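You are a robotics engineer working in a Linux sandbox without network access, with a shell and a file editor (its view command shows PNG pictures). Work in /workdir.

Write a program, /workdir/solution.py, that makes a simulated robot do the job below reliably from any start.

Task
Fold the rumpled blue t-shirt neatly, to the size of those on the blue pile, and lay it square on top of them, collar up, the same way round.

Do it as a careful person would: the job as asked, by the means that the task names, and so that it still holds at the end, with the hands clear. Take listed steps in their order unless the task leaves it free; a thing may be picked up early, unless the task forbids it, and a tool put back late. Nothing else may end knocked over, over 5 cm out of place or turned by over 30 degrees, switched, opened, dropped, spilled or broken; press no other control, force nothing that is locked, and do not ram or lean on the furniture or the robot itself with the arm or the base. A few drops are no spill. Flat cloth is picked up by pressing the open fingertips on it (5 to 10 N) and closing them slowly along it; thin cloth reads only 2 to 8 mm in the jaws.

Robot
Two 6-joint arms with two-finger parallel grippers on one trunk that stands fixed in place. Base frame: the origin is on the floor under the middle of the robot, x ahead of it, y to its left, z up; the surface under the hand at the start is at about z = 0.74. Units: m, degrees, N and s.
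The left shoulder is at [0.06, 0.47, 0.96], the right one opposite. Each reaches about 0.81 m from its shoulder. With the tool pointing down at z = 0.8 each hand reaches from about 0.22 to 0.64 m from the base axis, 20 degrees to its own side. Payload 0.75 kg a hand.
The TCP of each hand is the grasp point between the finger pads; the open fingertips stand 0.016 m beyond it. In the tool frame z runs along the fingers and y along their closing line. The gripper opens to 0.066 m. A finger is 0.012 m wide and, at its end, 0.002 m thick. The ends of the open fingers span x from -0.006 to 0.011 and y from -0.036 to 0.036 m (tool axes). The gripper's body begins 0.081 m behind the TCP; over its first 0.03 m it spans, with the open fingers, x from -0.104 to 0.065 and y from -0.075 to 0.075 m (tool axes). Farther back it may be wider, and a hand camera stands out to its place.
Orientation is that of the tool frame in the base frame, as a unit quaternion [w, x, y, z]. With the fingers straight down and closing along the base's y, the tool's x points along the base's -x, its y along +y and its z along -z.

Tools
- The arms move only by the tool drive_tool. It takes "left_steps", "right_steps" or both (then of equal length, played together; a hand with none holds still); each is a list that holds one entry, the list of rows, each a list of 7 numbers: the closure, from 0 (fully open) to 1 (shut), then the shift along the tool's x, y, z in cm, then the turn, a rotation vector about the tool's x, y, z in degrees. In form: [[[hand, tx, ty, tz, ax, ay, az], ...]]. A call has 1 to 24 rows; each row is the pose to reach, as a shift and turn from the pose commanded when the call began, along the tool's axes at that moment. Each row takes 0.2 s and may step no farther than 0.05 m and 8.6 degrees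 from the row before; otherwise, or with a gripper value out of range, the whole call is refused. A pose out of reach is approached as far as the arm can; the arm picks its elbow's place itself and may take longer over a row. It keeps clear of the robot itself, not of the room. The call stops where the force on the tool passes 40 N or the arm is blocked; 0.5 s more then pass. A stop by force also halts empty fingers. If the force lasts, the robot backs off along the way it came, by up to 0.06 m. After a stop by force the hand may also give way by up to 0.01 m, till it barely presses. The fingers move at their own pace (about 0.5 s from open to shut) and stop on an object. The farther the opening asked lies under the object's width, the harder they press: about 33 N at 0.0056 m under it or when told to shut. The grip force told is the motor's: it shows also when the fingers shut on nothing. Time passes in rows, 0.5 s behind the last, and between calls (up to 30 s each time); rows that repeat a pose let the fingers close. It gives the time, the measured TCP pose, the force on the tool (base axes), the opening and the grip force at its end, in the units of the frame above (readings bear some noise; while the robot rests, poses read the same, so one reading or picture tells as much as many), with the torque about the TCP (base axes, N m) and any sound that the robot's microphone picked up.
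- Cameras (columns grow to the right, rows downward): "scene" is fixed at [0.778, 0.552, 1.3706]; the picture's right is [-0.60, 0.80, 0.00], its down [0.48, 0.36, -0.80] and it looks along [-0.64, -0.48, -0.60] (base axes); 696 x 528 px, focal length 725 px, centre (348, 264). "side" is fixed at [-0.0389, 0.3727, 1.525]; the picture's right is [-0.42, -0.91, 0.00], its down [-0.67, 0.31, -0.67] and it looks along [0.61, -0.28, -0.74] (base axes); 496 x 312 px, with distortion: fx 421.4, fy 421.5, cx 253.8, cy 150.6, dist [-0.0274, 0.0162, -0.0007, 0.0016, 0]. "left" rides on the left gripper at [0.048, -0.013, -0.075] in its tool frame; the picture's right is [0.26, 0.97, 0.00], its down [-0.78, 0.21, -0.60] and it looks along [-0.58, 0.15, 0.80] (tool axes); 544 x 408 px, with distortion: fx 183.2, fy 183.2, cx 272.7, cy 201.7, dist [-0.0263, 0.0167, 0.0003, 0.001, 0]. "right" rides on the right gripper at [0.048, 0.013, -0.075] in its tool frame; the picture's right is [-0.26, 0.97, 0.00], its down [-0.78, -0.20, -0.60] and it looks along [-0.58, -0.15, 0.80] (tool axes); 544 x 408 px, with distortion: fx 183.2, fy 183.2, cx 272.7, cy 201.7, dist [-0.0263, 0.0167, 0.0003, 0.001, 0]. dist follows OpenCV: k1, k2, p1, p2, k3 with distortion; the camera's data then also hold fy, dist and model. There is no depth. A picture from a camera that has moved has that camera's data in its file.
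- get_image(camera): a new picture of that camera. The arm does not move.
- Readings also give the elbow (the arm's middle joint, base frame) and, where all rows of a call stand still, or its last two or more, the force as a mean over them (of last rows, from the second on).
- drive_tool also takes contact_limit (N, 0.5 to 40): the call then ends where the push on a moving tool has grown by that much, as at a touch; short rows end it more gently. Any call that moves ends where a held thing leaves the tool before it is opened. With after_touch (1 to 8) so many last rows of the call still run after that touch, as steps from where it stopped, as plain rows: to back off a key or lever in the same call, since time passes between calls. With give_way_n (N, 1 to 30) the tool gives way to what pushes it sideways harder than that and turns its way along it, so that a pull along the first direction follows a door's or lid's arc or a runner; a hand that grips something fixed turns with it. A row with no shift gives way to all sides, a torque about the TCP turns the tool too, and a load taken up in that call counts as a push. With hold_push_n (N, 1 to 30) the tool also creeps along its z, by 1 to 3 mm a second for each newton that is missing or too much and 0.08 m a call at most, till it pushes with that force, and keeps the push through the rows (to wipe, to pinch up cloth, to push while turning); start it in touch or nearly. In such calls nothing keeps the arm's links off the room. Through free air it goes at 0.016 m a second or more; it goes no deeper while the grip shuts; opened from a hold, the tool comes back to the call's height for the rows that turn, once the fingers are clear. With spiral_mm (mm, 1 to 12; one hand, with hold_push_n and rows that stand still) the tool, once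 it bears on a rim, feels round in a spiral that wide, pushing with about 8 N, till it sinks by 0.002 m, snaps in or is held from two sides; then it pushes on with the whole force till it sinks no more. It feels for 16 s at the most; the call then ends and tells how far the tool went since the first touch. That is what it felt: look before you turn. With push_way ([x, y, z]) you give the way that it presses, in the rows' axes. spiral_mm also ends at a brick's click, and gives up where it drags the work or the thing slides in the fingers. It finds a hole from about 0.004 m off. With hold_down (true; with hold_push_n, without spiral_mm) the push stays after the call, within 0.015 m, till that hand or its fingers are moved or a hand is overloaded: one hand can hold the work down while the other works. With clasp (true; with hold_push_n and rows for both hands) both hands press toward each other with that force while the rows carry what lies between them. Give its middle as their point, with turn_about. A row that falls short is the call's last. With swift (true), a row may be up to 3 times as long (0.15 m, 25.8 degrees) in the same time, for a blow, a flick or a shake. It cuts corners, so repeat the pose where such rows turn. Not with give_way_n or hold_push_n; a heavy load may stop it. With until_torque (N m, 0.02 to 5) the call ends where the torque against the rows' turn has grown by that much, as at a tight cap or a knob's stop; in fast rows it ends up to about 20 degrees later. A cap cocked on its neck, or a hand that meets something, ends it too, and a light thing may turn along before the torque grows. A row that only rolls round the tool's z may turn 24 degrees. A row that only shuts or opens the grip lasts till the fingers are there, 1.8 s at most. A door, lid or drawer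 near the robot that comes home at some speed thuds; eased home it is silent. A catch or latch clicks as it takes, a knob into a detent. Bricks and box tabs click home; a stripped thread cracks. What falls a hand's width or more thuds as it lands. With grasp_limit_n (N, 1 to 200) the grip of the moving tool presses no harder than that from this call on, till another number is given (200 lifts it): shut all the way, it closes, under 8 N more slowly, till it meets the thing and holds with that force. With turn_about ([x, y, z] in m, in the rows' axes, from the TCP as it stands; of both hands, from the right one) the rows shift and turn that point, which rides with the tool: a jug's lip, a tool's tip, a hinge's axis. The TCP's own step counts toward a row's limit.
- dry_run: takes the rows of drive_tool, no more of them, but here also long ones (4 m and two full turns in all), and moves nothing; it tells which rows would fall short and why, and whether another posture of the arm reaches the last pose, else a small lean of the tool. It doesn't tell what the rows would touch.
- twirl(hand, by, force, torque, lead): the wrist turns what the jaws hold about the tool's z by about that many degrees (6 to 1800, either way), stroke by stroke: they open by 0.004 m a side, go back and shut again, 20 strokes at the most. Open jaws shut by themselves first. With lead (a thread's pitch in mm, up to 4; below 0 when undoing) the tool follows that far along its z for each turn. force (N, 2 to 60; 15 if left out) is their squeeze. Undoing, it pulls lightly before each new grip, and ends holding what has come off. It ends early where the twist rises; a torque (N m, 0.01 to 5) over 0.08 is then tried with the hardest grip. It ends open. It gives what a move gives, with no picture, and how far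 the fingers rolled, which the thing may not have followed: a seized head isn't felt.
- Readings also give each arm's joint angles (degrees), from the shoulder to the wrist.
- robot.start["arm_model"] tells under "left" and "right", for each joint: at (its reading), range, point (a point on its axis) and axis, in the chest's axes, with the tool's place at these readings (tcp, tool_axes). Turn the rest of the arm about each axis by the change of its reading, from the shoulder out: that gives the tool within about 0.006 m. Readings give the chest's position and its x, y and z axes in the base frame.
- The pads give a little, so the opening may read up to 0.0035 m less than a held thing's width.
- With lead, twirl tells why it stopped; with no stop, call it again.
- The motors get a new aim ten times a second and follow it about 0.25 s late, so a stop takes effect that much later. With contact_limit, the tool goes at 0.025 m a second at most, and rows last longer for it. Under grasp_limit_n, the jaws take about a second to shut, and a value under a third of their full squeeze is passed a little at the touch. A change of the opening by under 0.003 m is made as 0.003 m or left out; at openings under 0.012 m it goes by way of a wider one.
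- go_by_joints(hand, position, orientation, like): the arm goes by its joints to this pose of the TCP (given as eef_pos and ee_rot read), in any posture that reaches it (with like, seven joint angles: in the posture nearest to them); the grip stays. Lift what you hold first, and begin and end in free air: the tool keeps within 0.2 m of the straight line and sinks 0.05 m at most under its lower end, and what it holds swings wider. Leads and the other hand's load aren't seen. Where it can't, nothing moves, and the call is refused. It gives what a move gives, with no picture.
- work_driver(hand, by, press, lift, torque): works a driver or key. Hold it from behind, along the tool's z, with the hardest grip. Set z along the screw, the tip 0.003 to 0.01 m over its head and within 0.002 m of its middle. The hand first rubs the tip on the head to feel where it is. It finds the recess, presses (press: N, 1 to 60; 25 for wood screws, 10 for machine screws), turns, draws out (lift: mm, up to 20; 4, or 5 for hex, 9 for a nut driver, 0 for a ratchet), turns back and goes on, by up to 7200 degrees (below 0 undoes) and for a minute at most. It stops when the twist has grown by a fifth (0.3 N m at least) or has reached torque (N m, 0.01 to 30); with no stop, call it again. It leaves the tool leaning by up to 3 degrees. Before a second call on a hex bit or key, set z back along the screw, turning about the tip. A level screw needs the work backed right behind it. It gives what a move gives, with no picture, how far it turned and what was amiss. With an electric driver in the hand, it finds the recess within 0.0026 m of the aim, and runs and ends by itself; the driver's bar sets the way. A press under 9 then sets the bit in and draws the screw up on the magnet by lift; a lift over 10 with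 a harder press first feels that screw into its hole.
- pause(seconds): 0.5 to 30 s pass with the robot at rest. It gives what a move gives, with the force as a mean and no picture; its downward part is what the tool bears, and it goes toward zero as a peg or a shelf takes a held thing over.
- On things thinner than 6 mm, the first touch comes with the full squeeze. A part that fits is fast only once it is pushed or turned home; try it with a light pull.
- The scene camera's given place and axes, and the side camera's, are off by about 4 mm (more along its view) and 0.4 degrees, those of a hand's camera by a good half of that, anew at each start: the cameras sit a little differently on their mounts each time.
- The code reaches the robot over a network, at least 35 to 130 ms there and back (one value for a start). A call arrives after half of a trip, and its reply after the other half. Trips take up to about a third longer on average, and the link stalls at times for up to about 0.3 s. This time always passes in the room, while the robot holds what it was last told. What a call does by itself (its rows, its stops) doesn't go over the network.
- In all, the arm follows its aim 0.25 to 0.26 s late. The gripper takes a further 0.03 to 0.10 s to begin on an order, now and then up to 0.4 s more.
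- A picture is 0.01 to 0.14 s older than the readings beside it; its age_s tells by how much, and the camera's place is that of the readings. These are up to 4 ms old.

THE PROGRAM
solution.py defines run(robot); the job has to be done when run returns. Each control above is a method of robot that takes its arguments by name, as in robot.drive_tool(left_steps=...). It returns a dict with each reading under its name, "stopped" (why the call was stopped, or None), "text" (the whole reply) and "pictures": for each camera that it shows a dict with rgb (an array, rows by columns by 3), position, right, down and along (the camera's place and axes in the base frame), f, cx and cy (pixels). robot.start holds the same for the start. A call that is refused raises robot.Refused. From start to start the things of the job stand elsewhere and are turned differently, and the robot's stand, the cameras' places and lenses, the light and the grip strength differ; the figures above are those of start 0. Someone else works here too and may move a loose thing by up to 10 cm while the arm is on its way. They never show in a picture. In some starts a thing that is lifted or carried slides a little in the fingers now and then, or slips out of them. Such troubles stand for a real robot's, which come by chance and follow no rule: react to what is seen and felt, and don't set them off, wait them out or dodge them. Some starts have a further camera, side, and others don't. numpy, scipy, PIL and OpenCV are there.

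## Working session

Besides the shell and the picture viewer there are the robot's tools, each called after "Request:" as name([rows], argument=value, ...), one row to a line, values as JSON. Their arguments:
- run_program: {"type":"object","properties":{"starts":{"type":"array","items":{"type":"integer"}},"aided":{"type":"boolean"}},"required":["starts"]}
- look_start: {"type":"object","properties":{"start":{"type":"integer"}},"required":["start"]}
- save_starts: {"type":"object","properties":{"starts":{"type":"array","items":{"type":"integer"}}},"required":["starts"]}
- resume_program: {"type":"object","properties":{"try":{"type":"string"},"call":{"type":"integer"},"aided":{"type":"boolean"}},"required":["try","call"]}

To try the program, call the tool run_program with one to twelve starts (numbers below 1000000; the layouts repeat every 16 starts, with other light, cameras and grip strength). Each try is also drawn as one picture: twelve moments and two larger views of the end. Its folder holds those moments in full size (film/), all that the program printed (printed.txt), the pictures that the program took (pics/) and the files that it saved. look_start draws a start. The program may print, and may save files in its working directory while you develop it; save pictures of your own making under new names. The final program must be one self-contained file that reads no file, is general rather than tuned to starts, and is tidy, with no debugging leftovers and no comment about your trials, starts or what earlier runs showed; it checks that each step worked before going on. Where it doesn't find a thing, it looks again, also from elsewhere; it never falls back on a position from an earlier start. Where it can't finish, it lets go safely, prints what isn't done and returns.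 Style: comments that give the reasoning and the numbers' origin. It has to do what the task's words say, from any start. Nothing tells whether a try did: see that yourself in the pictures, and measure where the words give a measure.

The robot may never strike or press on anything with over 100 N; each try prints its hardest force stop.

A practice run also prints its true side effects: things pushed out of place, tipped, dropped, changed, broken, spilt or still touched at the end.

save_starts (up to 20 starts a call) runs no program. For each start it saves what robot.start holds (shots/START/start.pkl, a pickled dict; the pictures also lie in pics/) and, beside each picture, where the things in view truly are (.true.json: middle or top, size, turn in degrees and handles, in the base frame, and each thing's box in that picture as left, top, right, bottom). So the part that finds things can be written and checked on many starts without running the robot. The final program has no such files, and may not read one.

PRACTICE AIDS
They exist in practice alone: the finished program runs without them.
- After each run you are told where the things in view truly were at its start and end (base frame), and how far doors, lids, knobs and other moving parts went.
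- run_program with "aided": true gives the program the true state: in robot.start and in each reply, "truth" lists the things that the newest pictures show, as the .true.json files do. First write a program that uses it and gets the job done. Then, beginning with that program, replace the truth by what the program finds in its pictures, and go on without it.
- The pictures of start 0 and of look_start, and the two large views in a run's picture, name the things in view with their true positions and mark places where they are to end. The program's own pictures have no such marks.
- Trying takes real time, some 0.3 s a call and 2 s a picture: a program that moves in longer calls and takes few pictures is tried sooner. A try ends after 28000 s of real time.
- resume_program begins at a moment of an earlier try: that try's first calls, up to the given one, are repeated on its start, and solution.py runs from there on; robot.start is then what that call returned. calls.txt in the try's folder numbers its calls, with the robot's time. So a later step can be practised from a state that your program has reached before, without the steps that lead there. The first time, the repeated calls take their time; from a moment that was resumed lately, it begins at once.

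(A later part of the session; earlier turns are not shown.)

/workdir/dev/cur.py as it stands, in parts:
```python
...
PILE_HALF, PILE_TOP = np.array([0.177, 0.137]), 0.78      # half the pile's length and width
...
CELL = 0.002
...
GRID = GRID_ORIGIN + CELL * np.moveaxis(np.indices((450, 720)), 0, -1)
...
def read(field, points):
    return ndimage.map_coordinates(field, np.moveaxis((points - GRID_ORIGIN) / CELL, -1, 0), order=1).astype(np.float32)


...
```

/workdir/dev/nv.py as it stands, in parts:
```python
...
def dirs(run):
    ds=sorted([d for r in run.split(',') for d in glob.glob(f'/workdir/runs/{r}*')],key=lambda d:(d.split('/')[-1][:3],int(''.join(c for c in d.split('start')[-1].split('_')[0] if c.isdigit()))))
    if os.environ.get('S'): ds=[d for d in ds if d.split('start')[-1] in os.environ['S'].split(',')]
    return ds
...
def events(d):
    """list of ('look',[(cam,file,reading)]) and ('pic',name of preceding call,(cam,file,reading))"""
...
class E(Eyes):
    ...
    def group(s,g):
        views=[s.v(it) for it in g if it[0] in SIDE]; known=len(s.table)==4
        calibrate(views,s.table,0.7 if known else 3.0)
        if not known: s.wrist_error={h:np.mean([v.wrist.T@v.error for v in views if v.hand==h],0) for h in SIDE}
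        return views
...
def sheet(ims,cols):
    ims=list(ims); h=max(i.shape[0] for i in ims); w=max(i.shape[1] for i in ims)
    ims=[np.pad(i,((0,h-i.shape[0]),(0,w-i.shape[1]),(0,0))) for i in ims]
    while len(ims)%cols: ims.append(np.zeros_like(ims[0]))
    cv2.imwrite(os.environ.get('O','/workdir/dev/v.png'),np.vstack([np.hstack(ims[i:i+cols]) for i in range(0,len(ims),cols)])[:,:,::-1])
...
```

```bash
cd /workdir; cat src/e_job.py | tail -n +331
```

```text
            self.setbacks += 1
            self.let_go()


def run(robot):
    robot = Logged(robot)  #D
    job = Job(robot)
    Logged.job = job  #D
    for _ in range(9):      # four steps do the job when all goes well
        if not job.pile.laden and job.setbacks < 4:
            job.attempt(job.next_step)
    if job.pile.laden: job.attempt(job.stack_faults); dbg_pic('scene', 'side')  #D
    for _ in range(2):
        job.attempt(job.pile.go_home)
    faults = job.attempt(job.stack_faults) if job.pile.laden else ['it is not on the pile']
    if faults is None:
        print('The shirt was laid on the pile, but the result could not be checked.')
    elif faults:
        print('Not done with the shirt:', '; '.join(faults))
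    else:
        print('The shirt lies folded on the pile.')
    if job.pile.home:
        print('Not done: the pile is not back in its place.')
```

```bash
cd /workdir; cat src/c_see.py; ls runs/024_start906/pics | head -20
```

```text
# ------------------------------------------------------------------------------------------------ seeing

class View:
    """A hand camera's picture, sorted into cloth, print and what the fingers hide.

    The hand truly points some degrees from where it is read. `error` is that turn about the TCP; it stays
    nearly the same in the axes of the wrist, so one look helps the next.
    """

    def __init__(self, picture, hand, tip, axes, wrist_error, white=None):
        self.hand = hand
        self.place = np.array(picture['position'], float)
        self.axes = np.array([picture['right'], picture['down'], picture['along']], float).T
        self.lens = np.array([[picture['f'], 0, picture['cx']],
                              [0, picture.get('fy', picture['f']), picture['cy']], [0, 0, 1]], float)
        self.dist = np.array(picture.get('dist', [0] * 5), float)
        self.pivot = tip - TIP * axes[:, 2]
        self.wrist = wrist_axes(hand, tip, axes)
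        self.error = self.wrist @ wrist_error
        self.rgb = cv2.GaussianBlur(picture['rgb'].astype(np.float32), (0, 0), 0.8) + 1
        self.white = self.table_colour() if white is None else white
        self.sort_pixels()

    def pose(self, error=None):
        fix = turn(self.error if error is None else error)
        return self.pivot + fix @ (self.place - self.pivot), fix @ self.axes

    def rays(self, pixels):
        flat = cv2.undistortPoints(np.array(pixels, np.float64).reshape(-1, 1, 2), self.lens, self.dist)[:, 0]
        return raised(flat, 1.0)

    def on_table(self, rays):
        place, axes = self.pose()
        way = rays @ axes.T
        return place[:2] + way[:, :2] * ((TABLE_Z - place[2]) / np.minimum(way[:, 2], -1e-3))[:, None]

    def project(self, points):
        """Pixels by OpenCV's lens model; points far outside the field of view land off the picture."""
        place, axes = self.pose()
        local = (points - place) @ axes
        x, y = (local[..., i] / np.maximum(local[..., 2], 1e-6) for i in (0, 1))
        r2 = np.minimum(x * x + y * y, 5)
        k1, k2, p1, p2, k3 = self.dist
        k = 1 + r2 * (k1 + r2 * (k2 + r2 * k3))
        u = (x * k + 2 * p1 * x * y + p2 * (r2 + 2 * x * x)) * self.lens[0, 0] + self.lens[0, 2]
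        v = (y * k + p1 * (r2 + 2 * y * y) + 2 * p2 * x * y) * self.lens[1, 1] + self.lens[1, 2]
        return np.where((r2 < 5)[..., None], np.stack([u, v], -1), -99).astype(np.float32)

    def sample(self, image, points):
        return cv2.remap(image.astype(np.float32), self.project(points), None, cv2.INTER_LINEAR)

    def table_colour(self):
        """The white table gives the camera's brightness and colour cast."""
        seen = self.sample(self.rgb, raised(GRID[100:375:5, 95:595:5], TABLE_Z)).reshape(-1, 3)
        seen = seen[seen.min(1) > 0.5]
        level = seen.min(1)
        return np.median(seen[level >= 0.85 * np.percentile(level, 95)], 0)

    def sort_pixels(self):
        red, green, blue = np.moveaxis(self.rgb / self.white, -1, 0)
        self.light = (red + green + blue) / 3
        self.blueness = (blue - red) / (blue + red)     # 0 on the table, about 0.3 on the shirts
        self.print = (self.blueness < -0.15) & (green > 0.6)
        # The black fingers rise from the picture's lower edge to a wedge about its middle.
        dark = ndimage.binary_opening((blue < 0.42) & ((self.blueness < 0.22) | (blue < 0.2)), np.ones((5, 5)))
        v, u = np.indices(red.shape)
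        side, down = np.abs(u - self.lens[0, 2]) / self.lens[0, 0], (v - self.lens[1, 2]) / self.lens[1, 1]
        dark &= down > np.maximum(-0.32 + 0.2 * side, 2.0 * (side - 0.95))
        self.hidden = ndimage.binary_dilation(np.maximum.accumulate(dark, 0), iterations=4)
        self.cloth = ((self.blueness > 0.15) | self.print) & ~self.hidden

    def rim_pixels(self):
        """Sub-pixel points where the plain table top ends, and the directions in which it gets brighter."""
        level = np.log(cv2.GaussianBlur(self.light, (0, 0), 1.0))
        du, dv = (cv2.Sobel(level, cv2.CV_32F, *order) / 8 for order in ((1, 0), (0, 1)))
        slope = np.hypot(du, dv)
        taken = ndimage.binary_dilation(self.cloth, iterations=4) | self.hidden
        plain = (np.abs(self.blueness) < 0.08) & (self.light > 0.6) & ~taken
        bright = slope[plain & (self.light > 0.85)]
        grain = max(0.008, 3.5 * np.median(bright)) if len(bright) else 0.008
        labels, _ = ndimage.label(ndimage.binary_opening(plain & (slope < grain), np.ones((3, 3))))
        u, v = self.project(raised(GRID[140:350:5, 120:570:5], TABLE_Z)).reshape(-1, 2).astype(int).T
        inside = (u >= 0) & (v >= 0) & (u < level.shape[1]) & (v < level.shape[0])
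        votes = np.bincount(labels[v[inside], u[inside]], minlength=1)
        top = np.isin(labels, [label for label in np.nonzero(votes >= 8)[0] if label])
        v, u = np.nonzero((slope > grain) & ~taken & ndimage.binary_dilation(top, iterations=7))
        pixels, here = np.c_[u, v].astype(float), slope[v, u]
        inward = np.c_[du[v, u], dv[v, u]] / here[:, None]

        def at(image, steps):
            return ndimage.map_coordinates(image, (pixels + steps * inward)[:, ::-1].T, order=1)
        ahead, behind = at(slope, 1), at(slope, -1)
        keep = (here > ahead) & (here >= behind) & (np.maximum(at(top * 1.0, 5), at(top * 1.0, 8)) > 0.5)
        peak = 0.5 * (ahead - behind) / np.maximum(2 * here - ahead - behind, 1e-9)
        return (pixels + inward * peak[:, None])[keep], inward[keep]

    def table_edges(self):
        """Rays to each straight edge of the table that shows: {(base axis, outward sign): rays}."""
        pixels, inward = self.rim_pixels()
        if len(pixels) < 30:
            return {}
        rays = self.rays(pixels)
        spots = self.on_table(rays)
        normals = spin(self.on_table(self.rays(pixels + spin(inward, 90))) - spots, 90)
        normals *= (np.sign(np.sum(normals * (spots - self.on_table(self.rays(pixels + inward))), 1))
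                    / (np.linalg.norm(normals, axis=1) + 1e-9))[:, None]
        edges, chance = {}, np.random.default_rng(0)
        for axis, sign, low, high in ((0, -1, 0.1, 0.42), (0, 1, 0.72, 1.3), (1, -1, -0.95, -0.35), (1, 1, 0.45, 1.0)):
            chosen = rays[(sign * normals[:, axis] > 0.9) & (spots[:, axis] > low) & (spots[:, axis] < high)]
            if len(chosen) >= 30:       # the line through two of them that most others lie on
                lines = np.cross(*chosen[chance.integers(len(chosen), size=(2, 300))])
                lines /= np.linalg.norm(lines[:, :2], axis=1)[:, None] + 1e-12
                near = (np.abs(lines @ chosen.T) * self.lens[0, 0] < 0.8) & (np.abs(lines).sum(1) > 0.5)[:, None]
                best = near[np.argmax(near.sum(1))]
                if best.sum() >= 30:
                    edges[axis, sign] = chosen[best]
        return edges


def calibrate(views, table, doubt):
    """Turns the views, by about `doubt` degrees, so that the table's edges come out square and in one place.

    `table` holds the edges' coordinates; those that it lacks are found along the way.
    """
    edges = [view.table_edges() for view in views]
    pairs = [(index, side) for index, found in enumerate(edges) for side in found]
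    new = sorted({side for _, side in pairs} - set(table))
    prior = np.concatenate([view.error for view in views])

    def misfit(values, index, side):
        """Pixels between the edge as seen and as it should show."""
        where = table[side] if side in table else values[len(prior) + new.index(side)]
        place, axes = views[index].pose(values[3 * index:3 * index + 3])
        line = np.cross([where, where, TABLE_Z] - place, np.eye(3)[1 - side[0]]) @ axes
        return edges[index][side][::3] @ line / np.linalg.norm(line[:2]) * views[index].lens[0, 0]

    def misfits(values):
        return np.concatenate([(values[:len(prior)] - prior) / doubt] + [misfit(values, *pair) for pair in pairs])

    first = np.r_[prior, [np.median(np.concatenate([view.on_table(found[side])[:, side[0]]
                                                    for view, found in zip(views, edges) if side in found]))
                          for side in new]]
    while True:
        values = least_squares(misfits, first, loss='soft_l1').x
        turned = np.linalg.norm((values[:len(prior)] - prior).reshape(-1, 3), axis=1) > 4 * doubt
        spread = [np.sqrt(np.mean(misfit(first if turned[index] else values, index, side) ** 2)) for index, side in pairs]
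        if max(spread, default=0) < 3:
            break
        pairs.pop(int(np.argmax(spread)))       # a line that fits badly, or only a much-turned view, is no edge of the table
    for index, view in enumerate(views):
        view.error = values[3 * index:3 * index + 3]
    table.update(zip(new, values[len(prior):]))


class Plan:
    """The table from above, true for things at height z.

    `cloth` and `print` are +1 on these, -1 beside them and 0 where no view shows the table.
    `seams` is +1 on dark lines in the cloth and about 0 where it is plain.
    """

    def __init__(self, views, z, table):
        points, total, weight = raised(GRID, z), 0, 1e-9
        for view in views:
            cloth, printed, shown, level = np.moveaxis(
                view.sample(np.dstack([view.cloth, view.print, ~view.hidden, np.log(view.light)]), points), -1, 0)
            # A seam is some 2.5 % darker than the blue within 0.01 m of it.
            blue = ndimage.binary_erosion(cloth - printed > 0.99, iterations=2).astype(np.float32)
            around = cv2.GaussianBlur(level * blue, (0, 0), 5) / (cv2.GaussianBlur(blue, (0, 0), 5) + 1e-6)
            dark = blue * np.clip((around - cv2.GaussianBlur(level, (0, 0), 0.8)) / 0.025, -1, 1)
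            way = points - view.pose()[0]
            # Steep views count most, as a wrong height or tilt shifts them least.
            share = (way[..., 2] ** 2 / np.sum(way ** 2, -1)) ** 3
            share *= np.minimum(ndimage.distance_transform_edt(shown > 0.99) / 10, 1)
            total, weight = total + share * np.array([2 * cloth - 1, 2 * printed - 1, dark]), weight + share
        # Blue things beyond the table are none of the job; cloth may hang a little over the near edges.
        inside = ((GRID > [table[0, -1] - 0.02, table[1, -1] - 0.03]) & (GRID < [table[0, 1] - 0.03, table[1, 1]])).all(-1)
        self.cloth, self.print, self.seams = np.where(inside, total / weight, np.reshape([-1, -1, 0], (3, 1, 1)))


def read(field, points):
    return ndimage.map_coordinates(field, np.moveaxis((points - GRID_ORIGIN) / CELL, -1, 0), order=1).astype(np.float32)


def window(field, frame, low, high):
    """The field in a frame's own axes, between two corners given in cells."""
    return read(field, frame.at(*CELL * np.mgrid[low[0]:high[0] + 1, low[1]:high[1] + 1]))


def locate(field, lines, guess, reach, swing, depth=0.016, ridge=False):
    """Fits lines to a field, within `reach` and `swing` of a guess. Gives their frame and a score.

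    The score is 1 if the field is +1 for `depth` to their left and -1 as far to their right, or with `ridge`, +1 about them.
    """
    corners = np.concatenate(lines)
    low, high = np.floor((corners.min(0) - depth) / CELL).astype(int), np.ceil((corners.max(0) + depth) / CELL).astype(int)
    cells = CELL * np.moveaxis(np.mgrid[low[0]:high[0] + 1, low[1]:high[1] + 1], 0, -1)
    pattern, nearest = np.zeros(cells.shape[:2], np.float32), np.full(cells.shape[:2], depth)
    for start, end in (piece for line in lines for piece in zip(line, line[1:])):
        along, across = np.moveaxis(Frame(start, heading(end - start)).own(cells), -1, 0)
        beside = (along >= 0) & (along <= np.linalg.norm(end - start)) & (np.abs(across) < nearest)
        profile = 1 - np.abs(across) / depth if ridge else np.clip(across / CELL, -1, 1)
        pattern[beside], nearest[beside] = profile[beside], np.abs(across[beside])

    def best(frame, margin):
        scores = cv2.matchTemplate(window(field, frame, low - margin, high + margin), pattern, cv2.TM_CCORR)
        cell = np.unravel_index(np.argmax(scores), scores.shape)
        return Frame(frame.at(*CELL * (np.array(cell) - margin)), frame.angle), scores.max() / np.abs(pattern).sum()

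    frame, _ = max((best(Frame(guess.origin, guess.angle + angle), round(reach / CELL))
                    for angle in np.linspace(-swing, swing, swing + 1)), key=lambda found: found[1])
    return max((best(Frame(frame.origin, frame.angle + angle), 5) for angle in np.linspace(-2, 2, 9)),
               key=lambda found: found[1])


def drift(plan, close, spot):
    """The shift that takes the plan round a spot to where a close view shows it, and how well they then agree."""
    radius, margin = np.array([45, 45]), 15     # cells: 9 cm are compared, at shifts of up to 3 cm
    near = np.exp(-np.sum((CELL * np.mgrid[-45:46, -45:46]) ** 2, 0) / (2 * 0.035 ** 2))
    seen = window(close.cloth, Frame(spot, 0), -radius, radius) * near.astype(np.float32)
    expected = window(plan.cloth, Frame(spot, 0), -radius - margin, radius + margin)
    agreement = 1 + (cv2.matchTemplate(expected, seen, cv2.TM_CCORR)
                     - cv2.matchTemplate(np.abs(expected), np.abs(seen), cv2.TM_CCORR)) / (np.abs(seen).sum() + 1e-9)
    shifts = -CELL * np.moveaxis(np.mgrid[-margin:margin + 1, -margin:margin + 1], 0, -1)
    # Along a straight edge all shifts agree alike; a small toll on their length picks the shortest.
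    cell = np.unravel_index(np.argmax(agreement - 40 * np.sum(shifts ** 2, -1)), agreement.shape)
    return shifts[cell], agreement[cell]


def patches(mask):
    """The connected parts of a mask that are large enough for a shirt, largest first."""
    labels, _ = ndimage.label(ndimage.binary_fill_holes(ndimage.binary_opening(mask, iterations=2)))
    areas = np.bincount(labels.ravel()) * CELL ** 2
    return [labels == label for label in np.argsort(-areas) if label and areas[label] > 0.02]


def extreme(points, angle):
    reach = points @ unit(angle)
    return points[reach > reach.max() - 0.002].mean(0)


class Eyes:
    """Takes the hand cameras round the table."""

    # Two places for each hand (tip, axes) whose views together hold the whole table and its four edges.
    POSTS = {'left': [([0.36, 0.33, 1.13], tool(-15)), ([0.45, 0.30, 1.20], tool(-15, 20, 0))],
             'right': [([0.36, -0.14, 1.10], tool(15, 5, 50)), ([0.45, -0.14, 1.18], tool(15, 24, 25))]}

    def __init__(self, arms):
        self.arms = arms
        self.table = {}
        self.wrist_error = {hand: np.zeros(3) for hand in SIDE}
        self.white = {}

    def view(self, hand, white=None):
        picture = self.arms.robot.get_image(camera=hand)['pictures'][hand]
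        view = View(picture, hand, *self.arms.pose(hand), self.wrist_error[hand], white)
        self.white[hand] = view.white
        return view

    def close_up(self, hand):
        """A plan from low over the cloth, where too little of the table may show to give its colour."""
        return self.plan([self.view(hand, self.white[hand])], CLOTH_Z)

    def survey(self, posts=None):
        """Views from each post in turn. The fingers are shut, as they then hide least."""
        posts, arms, views = posts or self.POSTS, self.arms, []
        for stage in zip(*posts.values()):
            arms.move({hand: [arms.clear(hand), Way(tip, axes, 0)] for hand, (tip, axes) in zip(posts, stage)})
            views += [self.view(hand) for hand in posts]
        known = len(self.table) == 4
        calibrate(views, self.table, 0.7 if known else 3.0)
        if len(self.table) < 4:
            raise Setback("the table's edges were not all seen")
        if not known:
            self.wrist_error = {hand: np.mean([view.wrist.T @ view.error for view in views if view.hand == hand], 0)
                                for hand in SIDE}
        return views

    def plan(self, views, z):
        return Plan(views, z, self.table)

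    def levelled(self, hand, tip, axes, dip):
        """The axes to ask for so that, in truth, the closing line is level or dips by so much along the tool's y."""
        closing = turn(wrist_axes(hand, tip, axes) @ self.wrist_error[hand]) @ axes[:, 1]
        return axes @ turn([(np.degrees(np.arcsin(closing[2])) + dip) / max(-axes[2, 2], 0.7), 0, 0])


000_left.json
000_left.png
000_right.json
000_right.png
000_scene.json
000_scene.png
000_side.json
000_side.png
002_left.json
002_left.png
003_right.json
003_right.png
005_left.json
005_left.png
006_right.json
006_right.png
008_left.json
008_left.png
010_right.json
010_right.png
```

```bash
cd /workdir; cat src/a_head.py src/b_arms.py; cat src/z_debug.py
```

```text
"""Folds the rumpled blue t-shirt and lays it on the blue pile.

Cloth is shaped here by hanging it from two grips and laying it down, as its own weight smooths it:

1. Lifted by a hem corner and a sleeve, the shirt is drawn out flat, which lays the other shoulder open.
2. Hung by both shoulders, it is laid down hem first and doubled back: it is folded in half, front up.
3. The pile is pushed round, since the left hand does not reach it where it stands.
4. Hung by the fold (its "foot"), the shirt drops its collar open and its wrinkles out.
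5. Hung by the line of its right-hand fold, it is laid on the pile with both sides doubled under.
6. The pile is pushed back to its place.

Before each step the hand cameras look at the table, and what they show decides which step is due.
Units are metres and degrees. "Tip" is the point between the fingertips.
"""
from collections import namedtuple
from contextlib import suppress
from itertools import product

import cv2
import numpy as np
from scipy import ndimage
from scipy.optimize import least_squares
from scipy.spatial.transform import Rotation
from scipy.stats import theilslopes

# The robot and the table, from the task's figures.
TABLE_Z = 0.74
SIDE = {'left': 1, 'right': -1}
SHOULDER = {hand: np.array([0.06, 0.47 * side, 0.96]) for hand, side in SIDE.items()}
TIP = 0.016                 # from the TCP to the fingertips
FULL_GAP = 0.066
UPPER_ARM, FOREARM, HAND = 0.306, 0.300, 0.216      # from the arm model; HAND ends at the tips
STRETCH = 0.80              # the three in line, less what keeps the elbow off its stop
ELBOW, STRAIGHT = 3, 13     # the elbow's place among the joints, and its reading when about straight
NEAREST_X = 0.275           # nearer than this, a hand on the table meets the robot's platform

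# The flat shirt as measured from above: (up, left) from the middle between the two tips of its collar.
SHIRT_LENGTH, SHIRT_WIDTH = 0.672, 0.494
NECKLINE = np.array([(-0.023, 0.0), (-0.019, 0.04), (0.0, 0.07), (-0.019, 0.10), (-0.054, 0.20), (-0.125, 0.38)])
SEAMS = [np.array(line) * [1, side] for side in (1, -1) for line in (
    [(-0.104, 0.0), (-0.10, 0.022), (-0.088, 0.045), (-0.068, 0.065), (-0.045, 0.079), (-0.024, 0.086)],    # round the collar
    [(-0.034, 0.0), (-0.031, 0.05), (-0.008, 0.066)],                                                       # its back
    [(-0.012, 0.09), (-0.053, 0.2)],                                                                        # the shoulder
    [(-0.068, 0.2), (-0.11, 0.195), (-0.16, 0.197), (-0.21, 0.21)])]                                        # the armhole
PRINT = np.array([(-0.141, 0.0), (-0.23, 0.0565), (-0.23, -0.0565), (-0.141, 0.0)])    # the yellow triangle
PACK_LENGTH = 0.349         # from fold to collar: about the pile's, with the hem level with the shoulders
SHOULDER_GRIP = -0.116      # the pinch gathers cloth from farther out, so the fold comes to lie at the pile's half width
FOOT_GRIP = 0.21            # the fold is held so far to each side, 0.037 m inside the shirt's edges
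FOLD_GRIP = 0.008           # and so far inside it; a deeper pinch would pleat the upper layer
CLOTH_Z = TABLE_Z + 0.005
PILE_HALF, PILE_TOP = np.array([0.177, 0.137]), 0.78      # half the pile's length and width

# The grid of all views from above; it covers the table with a margin.
CELL = 0.002
GRID_ORIGIN = np.array([0.10, -0.64])
GRID = GRID_ORIGIN + CELL * np.moveaxis(np.indices((450, 720)), 0, -1)


class Setback(Exception):
    """A step has not worked; a fresh look may show how to go on."""


# ---------------------------------------------------------------------------------------------- geometry

def unit(angle):
    return np.stack([np.cos(np.radians(angle)), np.sin(np.radians(angle))], -1)


def heading(vector):
    return float(np.degrees(np.arctan2(vector[1], vector[0])))


def spin(vectors, angle):
    vectors, (cos, sin) = np.asarray(vectors, float), np.moveaxis(unit(angle), -1, 0)
    return np.stack([cos * vectors[..., 0] - sin * vectors[..., 1], sin * vectors[..., 0] + cos * vectors[..., 1]], -1)


def turn(rotation_vector):
    return Rotation.from_rotvec(np.radians(rotation_vector)).as_matrix()


def rotation_vector(matrix):
    return np.degrees(Rotation.from_matrix(matrix).as_rotvec())


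def raised(points, z):
    points = np.asarray(points, float)
    return np.concatenate([points, np.full(points.shape[:-1] + (1,), z)], -1)


class Frame:
    """A place and a heading on the table. For a shirt, `up` points to the collar and `left` to the left of that."""

    def __init__(self, origin, angle):
        self.origin, self.angle = np.array(origin, float), float(angle)

    def at(self, up, left):
        return self.origin + spin(np.stack(np.broadcast_arrays(up, left), -1), self.angle)

    def own(self, points):
        return spin(points - self.origin, -self.angle)


# -------------------------------------------------------------------------------------------------- arms

# A waypoint; a part left out stays as it is. `rows` is the least number of 0.2 s rows taken to get there.
Way = namedtuple('Way', 'tip axes gap rows', defaults=(None, None, None, 1))


def both(stages):
    """Each hand's waypoints, from stages that hold one for each hand."""
    stages = list(stages)
    return {hand: [stage[hand] for stage in stages] for hand in SIDE}


def tool(yaw, lean=0, toward=None):
    """Tool axes: fingers down and closing across `yaw`, then leaned to point `toward` a heading."""
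    x, y = unit(yaw if toward is None else toward)
    return turn([lean * y, -lean * x, 0]) @ turn([0, 0, yaw]) @ np.diag([-1.0, 1.0, -1.0])


def bearing(hand, point):
    return heading(np.asarray(point)[:2] - SHOULDER[hand][:2])


def wrist_axes(hand, tip, axes):
    """The tool's axes without its roll."""
    forward = np.cross([*unit(bearing(hand, tip - HAND * axes[:, 2]) + 90), 0], axes[:, 2])
    forward /= np.linalg.norm(forward)
    return np.array([forward, np.cross(axes[:, 2], forward), axes[:, 2]]).T


def slack(hand, tip, pointing):
    """The room left to the arm's limits for each way of pointing: degrees of a joint, or 2 mm steps of stretch."""
    wrist = tip - HAND * pointing - SHOULDER[hand]
    out, far = np.linalg.norm(wrist[:, :2], axis=1), np.linalg.norm(wrist, axis=1)
    bend = np.arccos(np.clip((UPPER_ARM ** 2 + far ** 2 - FOREARM ** 2) / (2 * UPPER_ARM * far), -1, 1))
    upper = np.arctan2(out, wrist[:, 2]) - bend
    elbow = UPPER_ARM * np.c_[wrist[:, :2] * (np.sin(upper) / out)[:, None], np.cos(upper)]
    pitch = np.arccos(np.clip(np.sum((wrist - elbow) * pointing, 1) / FOREARM, -1, 1))
    # The upper arm stops 81 degrees from the vertical, the wrist 126 degrees from the forearm's line.
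    return np.minimum.reduce([(0.6 - far) * 500, 81.3 - np.degrees(upper), 126 - np.degrees(pitch)])


def reaching(hand, tip, axes, toward=None, room=5):
    """The axes leaned outward (or `toward` a heading) no more than the arm needs to get there."""
    x, y = unit(bearing(hand, tip) if toward is None else toward)
    leaned = turn(np.arange(110)[:, None] * [y, -x, 0]) @ axes
    return leaned[np.argmax(np.minimum(slack(hand, np.asarray(tip), leaned[:, :, 2]), room))]


def pinching(hand, spot, yaw, lean):
    """Tool axes for a pinch, leaned only about the closing line, so that both fingertips meet the table.

    Where that lean does not reach the spot, the hand is first turned toward the arm's own line.
    """
    tip, aside = raised(spot, TABLE_Z - 0.015), (bearing(hand, spot) - yaw + 90) % 180 - 90
    for turned in yaw + aside * np.linspace(0, 1, 16):
        toward = turned if unit(bearing(hand, spot) - turned)[0] > 0 else turned + 180
        axes = reaching(hand, tip, tool(turned, lean, toward), toward, room=3)
        if slack(hand, tip, axes[None, :, 2])[0] >= (3 if axes[2, 2] < -0.85 else np.inf):
            break
    return axes


class Arms:
    """Drives the hands by tip poses in the base frame and watches that they keep what they hold."""

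    def __init__(self, robot):
        self.robot, self.reading = robot, robot.start
        self.aim = {hand: self.pose(hand) for hand in SIDE}
        self.gap = {hand: min(self.width(hand), FULL_GAP) for hand in SIDE}
        self.holding = set()
        self.adrift = set()     # hands whose commanded pose is known only roughly, after a stop or a press

    def pose(self, hand):
        axes = Rotation.from_quat(np.roll(self.reading[hand + '_ee_rot'], -1)).as_matrix()
        return np.array(self.reading[hand + '_eef_pos']) + TIP * axes[:, 2], axes

    def tip(self, hand):
        return self.pose(hand)[0]

    def width(self, hand):
        return self.reading[hand + '_gripper_width']

    def joints(self, hand):
        return list(self.reading[hand + '_joint angles'])

    def lag(self, hand):
        """How far the soft joints have left the tip from its aim."""
        return np.clip(self.tip(hand) - self.aim[hand][0], -0.04, 0.04)

    def empty(self, hand):
        return self.width(hand) < 0.0003    # even a single squeezed layer of cloth reads more

    def clear(self, hand):
        """A waypoint that takes the hand up, clear of what lies on the table."""
        return Way(np.maximum(self.aim[hand][0], [-1, -1, TABLE_Z + 0.14]))

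    def drive(self, paths, **options):
        """One call with rows of (tip, axes, gap) for each hand. Tells whether all rows were run."""
        steps = {}
        for hand, path in paths.items():
            start, start_axes = self.aim[hand]
            steps[hand + '_steps'] = [[
                np.r_[np.clip(1 - gap / FULL_GAP, 0, 1),
                      100 * start_axes.T @ (tip - start - TIP * (axes - start_axes)[:, 2]),
                      rotation_vector(start_axes.T @ axes)].tolist() for tip, axes, gap in path]]
        try:
            self.reading = self.robot.drive_tool(**steps, **options)
        except self.robot.Refused as refusal:
            raise Setback(str(refusal)) from None
        stopped = self.reading['stopped'] or ''
        whole = not stopped and 'out of reach' not in self.reading['text']
        for hand, path in paths.items():
            self.aim[hand] = path[-1][:2] if whole else self.pose(hand)
            self.gap[hand] = path[-1][2]
            if options or not whole or self.joints(hand)[ELBOW] < STRAIGHT:
                self.adrift.add(hand)
        lost = {hand for hand in self.holding if self.empty(hand)}
        if lost:
            self.holding -= lost
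            raise Setback('the shirt has left the %s hand' % ' and the '.join(sorted(lost)))
        if stopped and not options and 'left the tool' not in stopped:     # that is also told of cloth shifting in the jaws
            raise Setback(stopped)
        return whole

    def rows(self, ways, step, offset, lean):
        """Straight rows through the waypoints, within the limits of 0.05 m and 8.6 degrees a row."""
        paths = {hand: [(*self.aim[hand], self.gap[hand])] for hand in ways}
        for stage in zip(*ways.values()):
            ends, count = {}, 1
            for hand, way in zip(ways, stage):
                tip, axes, gap = paths[hand][-1]
                goal = tip if way.tip is None else np.array(way.tip) - offset * self.lag(hand)
                arm = goal - SHOULDER[hand]
                goal = SHOULDER[hand] + arm * min(1, STRETCH / np.linalg.norm(arm))
                goal_axes = axes if way.axes is None else way.axes
                if lean and way.tip is not None:
                    goal_axes = reaching(hand, goal, goal_axes)
                swing = rotation_vector(axes.T @ goal_axes)
                ends[hand] = goal - tip, swing, 0 if way.gap is None else way.gap - gap
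                count = max(count, way.rows, np.linalg.norm(goal - tip) / step, np.linalg.norm(swing) / 8)
            for hand, (shift, swing, opening) in ends.items():
                tip, axes, gap = paths[hand][-1]
                paths[hand] += [(tip + share * shift, axes @ turn(share * swing), gap + share * opening)
                                for share in np.linspace(0, 1, int(np.ceil(count)) + 1)[1:]]
        return {hand: path[1:] for hand, path in paths.items()}

    def move(self, ways, step=0.045, offset=False, lean=True):
        """Runs the hands together through their waypoints; with `offset` they aim off by their present lag."""
        for hand in self.adrift & set(ways):
            if self.tip(hand)[2] > TABLE_Z + 0.02:
                self.anchor(hand)
        paths = self.rows(ways, step, offset, lean)
        for first in range(0, max(map(len, paths.values()), default=0), 24):
            part = {hand: path[first:first + 24] for hand, path in paths.items()}
            if self.drive(part):
                continue
            rest = self.rows({hand: [Way(*path[-1])] for hand, path in part.items()}, step, False, False)
            self.drive({hand: path[:24] for hand, path in rest.items()})
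            for hand, path in part.items():
                if np.linalg.norm(self.aim[hand][0] - path[-1][0]) > 0.03:
                    raise Setback('the %s hand does not reach its place' % hand)
                if first + 24 < len(paths[hand]):
                    self.aim[hand] = path[-1][:2]

    def follow(self, ways, step=0.025):
        """Like move, but truer: joint friction keeps its sign along a path, so each leg makes up for the last one's lag."""
        for stage in zip(*ways.values()):
            self.move({hand: [way] for hand, way in zip(ways, stage)}, step, offset=True)

    def anchor(self, hand):
        """Makes the commanded pose known again: rows are relative to it, while this call is absolute.

        It also bends an elbow back that has passed through straight, from where rows would not get on.
        """
        (tip, axes), like = self.aim[hand], self.joints(hand)
        if like[ELBOW] < STRAIGHT:
            like[ELBOW], tip = 45, tip + 0.02 * (SHOULDER[hand] - tip)
        with suppress(self.robot.Refused):
            self.reading = self.robot.go_by_joints(hand=hand, position=(tip - TIP * axes[:, 2]).tolist(), like=like,
                                                   orientation=np.roll(Rotation.from_matrix(axes).as_quat(), 1).tolist())
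            self.aim[hand] = tip, axes
            self.adrift.discard(hand)

    def close_on_table(self, hands, rows):
        """Presses the open fingertips down with 6 N (the task advises 5 to 10) and shuts them over so many rows."""
        down = np.mean([-self.aim[hand][1][2] for hand in hands], 0)
        paths = self.rows({hand: [Way(rows=5), Way(gap=0, rows=rows)] for hand in hands}, 1, False, False)
        if self.drive(paths, hold_push_n=6, push_way=(down / np.linalg.norm(down)).tolist()):
            for hand in hands:      # the press has taken the aim some 14 mm under the table
                tip, axes = self.aim[hand]
                self.aim[hand] = np.r_[tip[:2], self.tip(hand)[2] - 0.014], axes
        else:                       # the call was stopped midway: an aim under the table keeps up the press
            self.gap.update({hand: max(self.width(hand) - 0.01, 0) for hand in hands})
            self.move({hand: [Way(np.r_[self.aim[hand][0][:2], min(self.tip(hand)[2], CLOTH_Z) - 0.006], gap=0, rows=3)]
                       for hand in hands}, lean=False)

    def release(self, away):
        """Opens the hands just enough to free the cloth, then takes each up and by its (x, y) away."""
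        self.holding -= set(away)
        self.move({hand: [Way(gap=0.03), Way(self.aim[hand][0] + [*shift, 0.025], rows=2),
                          Way(self.aim[hand][0] + [*shift, 0.115])] for hand, shift in away.items()})




import sys as _sys, time as _time, pickle as _pickle
np.set_printoptions(precision=3, suppress=True, linewidth=200, legacy='1.25')
VARIANT = 0


def say(*a):
    open('dbg.txt', 'a').write(' '.join(str(round(x, 3)) if isinstance(x, float) else str(x) for x in a) + '\n')


def dbg_pic(*cams):
    for c in cams:
        try:
            Logged.me.get_image(camera=c)
        except Logged.me.Refused:
            pass


class Logged:
    job = None

    def __init__(s, robot):
        global VARIANT
        s.r, s.start, s.Refused, s.log, s.t0, s.n = robot, robot.start, robot.Refused, [], _time.time(), 0
        Logged.me = s
        VARIANT = int(robot.start['pictures']['left']['rgb'].astype(int).sum()) // 7 % 12
        say('variant', VARIANT)

    def __getattr__(s, what):
        def call(**k):
            names, f, paths = [], _sys._getframe(1), None
            while f:
                names.append(f.f_code.co_name)
                if f.f_code.co_name == 'drive': paths = f.f_locals['paths']
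                f = f.f_back
            name = 'pic ' + k['camera'] if what == 'get_image' else 'look' if 'survey' in names else 'shut' if 'close_on_table' in names else \
                next((n for n in names if n in ('release', 'pinch', 'push', 'let_go', 'spread_out', 'fold_in_half', 'hang_by_foot', 'lay_on_pile')), names[2])
            try:
                rep = getattr(s.r, what)(**k)
            except s.Refused as e:
                if what != 'get_image': say('REFUSED', name, what, str(e)[:200])
                raise
            s.n += 1
            aims = {h: (paths[h][-1][:2] if paths and h in paths else Logged.job.arms.aim[h]) for h in SIDE}
            s.log.append((s.n, name, {a: v for a, v in rep.items() if a != 'pictures'}, aims))
            _pickle.dump(s.log, open('log.pkl', 'wb'))
            if what != 'get_image':
                o = f"[{s.n} {name} t={rep.get('t')} real={_time.time() - s.t0:.0f}] {what if what != 'drive_tool' else ''} {(rep.get('stopped') or '')[:70]}"
                for h in SIDE:
                    if paths and h not in paths: continue
                    R = Rotation.from_quat(np.roll(rep[h + '_ee_rot'], -1)).as_matrix(); p = np.array(rep[h + '_eef_pos']) + TIP * R[:, 2]
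                    o += f"\n    {h[0]} {p.round(3)} off {((p - aims[h][0]) * 1000).round(0)} F{np.round(rep[h + '_contact_force'])} w{rep[h + '_gripper_width']} " + ' '.join(v[:80] for a, v in rep.items() if a.startswith(h + ' hand'))
                    if paths:
                        w = min((float(slack(h, r[0], r[1][None, :, 2])[0]), i) for i, r in enumerate(paths[h]))
                        if w[0] < 1.5: o += f'\n   !! slack {name} {h} {paths[h][w[1]][0]} {w[0]:.1f}'
                say(o)
            return rep
        return call
```

```bash
cd /workdir; cat dev/nv.py; cat dev/t36.py; cat dev/t24.py
```

```text
import sys,glob,pickle,os,json,time
exec(open('/workdir/dev/cur.py').read())
sys.path.insert(0,'/workdir/dev')
from geo import load
def say(*a): print('     ',' '.join(str(round(x, 3)) if isinstance(x, float) else str(x) for x in a))
def dirs(run):
    ds=sorted([d for r in run.split(',') for d in glob.glob(f'/workdir/runs/{r}*')],key=lambda d:(d.split('/')[-1][:3],int(''.join(c for c in d.split('start')[-1].split('_')[0] if c.isdigit()))))
    if os.environ.get('S'): ds=[d for d in ds if d.split('start')[-1] in os.environ['S'].split(',')]
    return ds
def nm(d): return d.split('/')[-1].replace('_start',' s')
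def events(d):
    """list of ('look',[(cam,file,reading)]) and ('pic',name of preceding call,(cam,file,reading))"""
    lg=pickle.load(open(d+'/log.pkl','rb')); fs={c:sorted(glob.glob(f'{d}/pics/*_{c}.png'))[1:] for c in('left','right','side','scene')}
    out=[]; prev=None; cur=None; last=None
    for e in lg:
        if e[1].startswith('pic'):
            c=e[1][4:]; f=fs[c].pop(0); it=(c,f,dict(prev,**e[2]),e[0])
            if cur is not None: cur.append(it)
            else: out.append((last,[it]))
        elif e[1].startswith('look'):
            if cur is None or (last=='look' and len([x for x in cur if x[0]==cur[0][0]])>=2 and 0): cur=[]; out.append(('look',cur))
        else: cur=None
        if 'left_eef_pos' in e[2]: prev=e[2]; last=e[1]
    return out
def pose_of(r,h):
    R=Rotation.from_quat(np.roll(r[h+'_ee_rot'],-1)).as_matrix(); return np.array(r[h+'_eef_pos'])+TIP*R[:,2],R
class E(Eyes):
    def __init__(s): Eyes.__init__(s,None)
    def v(s,it,close=False):
        v=View(load(it[1]),it[0],*pose_of(it[2],it[0]),s.wrist_error[it[0]],s.white[it[0]] if close else None); s.white[it[0]]=v.white; return v
    def group(s,g):
        views=[s.v(it) for it in g if it[0] in SIDE]; known=len(s.table)==4
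        calibrate(views,s.table,0.7 if known else 3.0)
        if not known: s.wrist_error={h:np.mean([v.wrist.T@v.error for v in views if v.hand==h],0) for h in SIDE}
        return views
class Canvas:
    def __init__(s,views,z,frame,up,left,res,power=4):
        s.f,s.up,s.left,s.res=frame,up,left,res
        U,W=np.meshgrid(np.arange(up[1],up[0],-res),np.arange(left[1],left[0],-res),indexing='ij'); pts=raised(frame.at(U,W),z); tot=0; wt=1e-9
        for v in views:
            way=pts-v.pose()[0]; w=((v.sample(~v.hidden,pts)>0.99)*(way[...,2]**2/np.sum(way**2,-1))**power)[...,None]; tot=tot+w*v.sample(v.rgb,pts); wt=wt+w
        s.im=np.clip(tot/wt*1.05,0,255).astype(np.uint8).copy()
    def px(s,p):
        o=s.f.own(np.asarray(p,float)[...,:2]); return np.round(np.stack([(s.left[1]-o[...,1])/s.res,(s.up[1]-o[...,0])/s.res],-1)).astype(np.int32)
    def line(s,pts,c=(255,0,0)): cv2.polylines(s.im,[s.px(pts)],False,c,1)
    def dot(s,p,c=(255,0,0),r=2): cv2.circle(s.im,tuple(int(x) for x in s.px(p)),r,c,-1)
    def text(s,t,row=0): cv2.putText(s.im,t,(3,14+15*row),0,0.45,(255,0,0),1)
def sheet(ims,cols):
    ims=list(ims); h=max(i.shape[0] for i in ims); w=max(i.shape[1] for i in ims)
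    ims=[np.pad(i,((0,h-i.shape[0]),(0,w-i.shape[1]),(0,0))) for i in ims]
    while len(ims)%cols: ims.append(np.zeros_like(ims[0]))
    cv2.imwrite(os.environ.get('O','/workdir/dev/v.png'),np.vstack([np.hstack(ims[i:i+cols]) for i in range(0,len(ims),cols)])[:,:,::-1])
BASE=Frame([0,0],0)
exec(open('/workdir/dev/nv.py').read())
def say(*a): pass
ims=[]
for d in dirs(sys.argv[1]):
    L=[g for k,g in events(d) if k=='look' and g]; e=E(); e.group(L[0])
    lg=pickle.load(open(d+'/log.pkl','rb')); n=next(x[0] for x in lg if x[1]=='hang_by_foot')
    g=[g for g in L if g[0][3]<n][-1][-4:]
    V=e.group(g); cv=Canvas(V,0.75,BASE,(0.25,0.70),(-0.45,0.15),0.0014); cv.text(nm(d)); ims.append(cv.im)
sheet(ims,4)
exec(open('/workdir/dev/nv.py').read())
import re
for d in dirs(sys.argv[1]):
    if not os.path.exists(d+'/log.pkl'): continue
    lg=pickle.load(open(d+'/log.pkl','rb')); o=[]
    for step in('spread_out','fold_in_half','hang_by_foot','lay_on_pile'):
        r=[x for x in lg if x[1]==step and 'left_gripper_width' in x[2]]
        if not r: continue
        W=np.array([[x[2][h+'_gripper_width'] for h in SIDE] for x in r[1:]])*1000
        if len(W): o.append(step[:4]+' L %.1f-%.1f R %.1f-%.1f'%(W[:,0].max(),W[:,0].min(),W[:,1].max(),W[:,1].min()))
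    s=' | '.join(o)
    if any(float(x)>=6 for x in re.findall(r'\d+\.\d',s)) or '-0.0' in s: print(nm(d),s)
```

```bash
cd /workdir; cat > dev/t40.py <<'E'
exec(open('/workdir/dev/nv.py').read())
d=dirs('024')[0]
L=[g for k,g in events(d) if k=='look' and g]; e=E(); g=L[0][:4]
V=e.group(g); print(e.table,[ (v.hand,v.white,v.error) for v in V])
ims=[]
for v in V:
    im=np.clip(v.rgb,0,255).astype(np.uint8); m=im.copy(); m[v.print]=(255,0,0); m[v.hidden]=(0,90,0); m[v.cloth&~v.print]=(0,0,255); ims+=[im,m]
    if v.hand=='right':
        r,gr,b=np.moveaxis(v.rgb/v.white,-1,0); k=v.blueness<-0.1; print('yellowish',k.sum(),'print',v.print.sum(), np.percentile(v.blueness[k],[5,50,95]),np.percentile(gr[k],[5,50,95]))
plan=e.plan([v for v in V if v.hand=='right'],PILE_TOP-0.012)
labels,count=ndimage.label(ndimage.binary_dilation(plan.print>0,iterations=6))
for l in range(1,count+1): print(GRID[labels==l].mean(0),np.sum(labels==l)*CELL**2)
sheet(ims,4)
E
S=906 python dev/t40.py
```

```text
{(0, -1): 0.28670344993342234, (0, 1): 0.985106901787688, (1, -1): -0.5601401774787444, (1, 1): 0.6393219096565133} [('left', array([212.369, 216.502, 216.834], dtype=float32), array([-0.124, -0.702, -0.352])), ('right', array([227.163, 224.777, 220.465], dtype=float32), array([-2.21 , -0.821,  1.227])), ('left', array([238.843, 243.462, 243.763], dtype=float32), array([ 0.1  , -0.818, -0.356])), ('right', array([225.918, 223.505, 219.161], dtype=float32), array([-2.369, -0.539,  0.624]))]
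yellowish 3220 print 1436 [-0.48 -0.15 -0.11] [0.573 0.798 1.043]
yellowish 1755 print 1085 [-0.284 -0.162 -0.107] [0.226 0.987 1.029]
[ 0.489 -0.349] 0.0049
```

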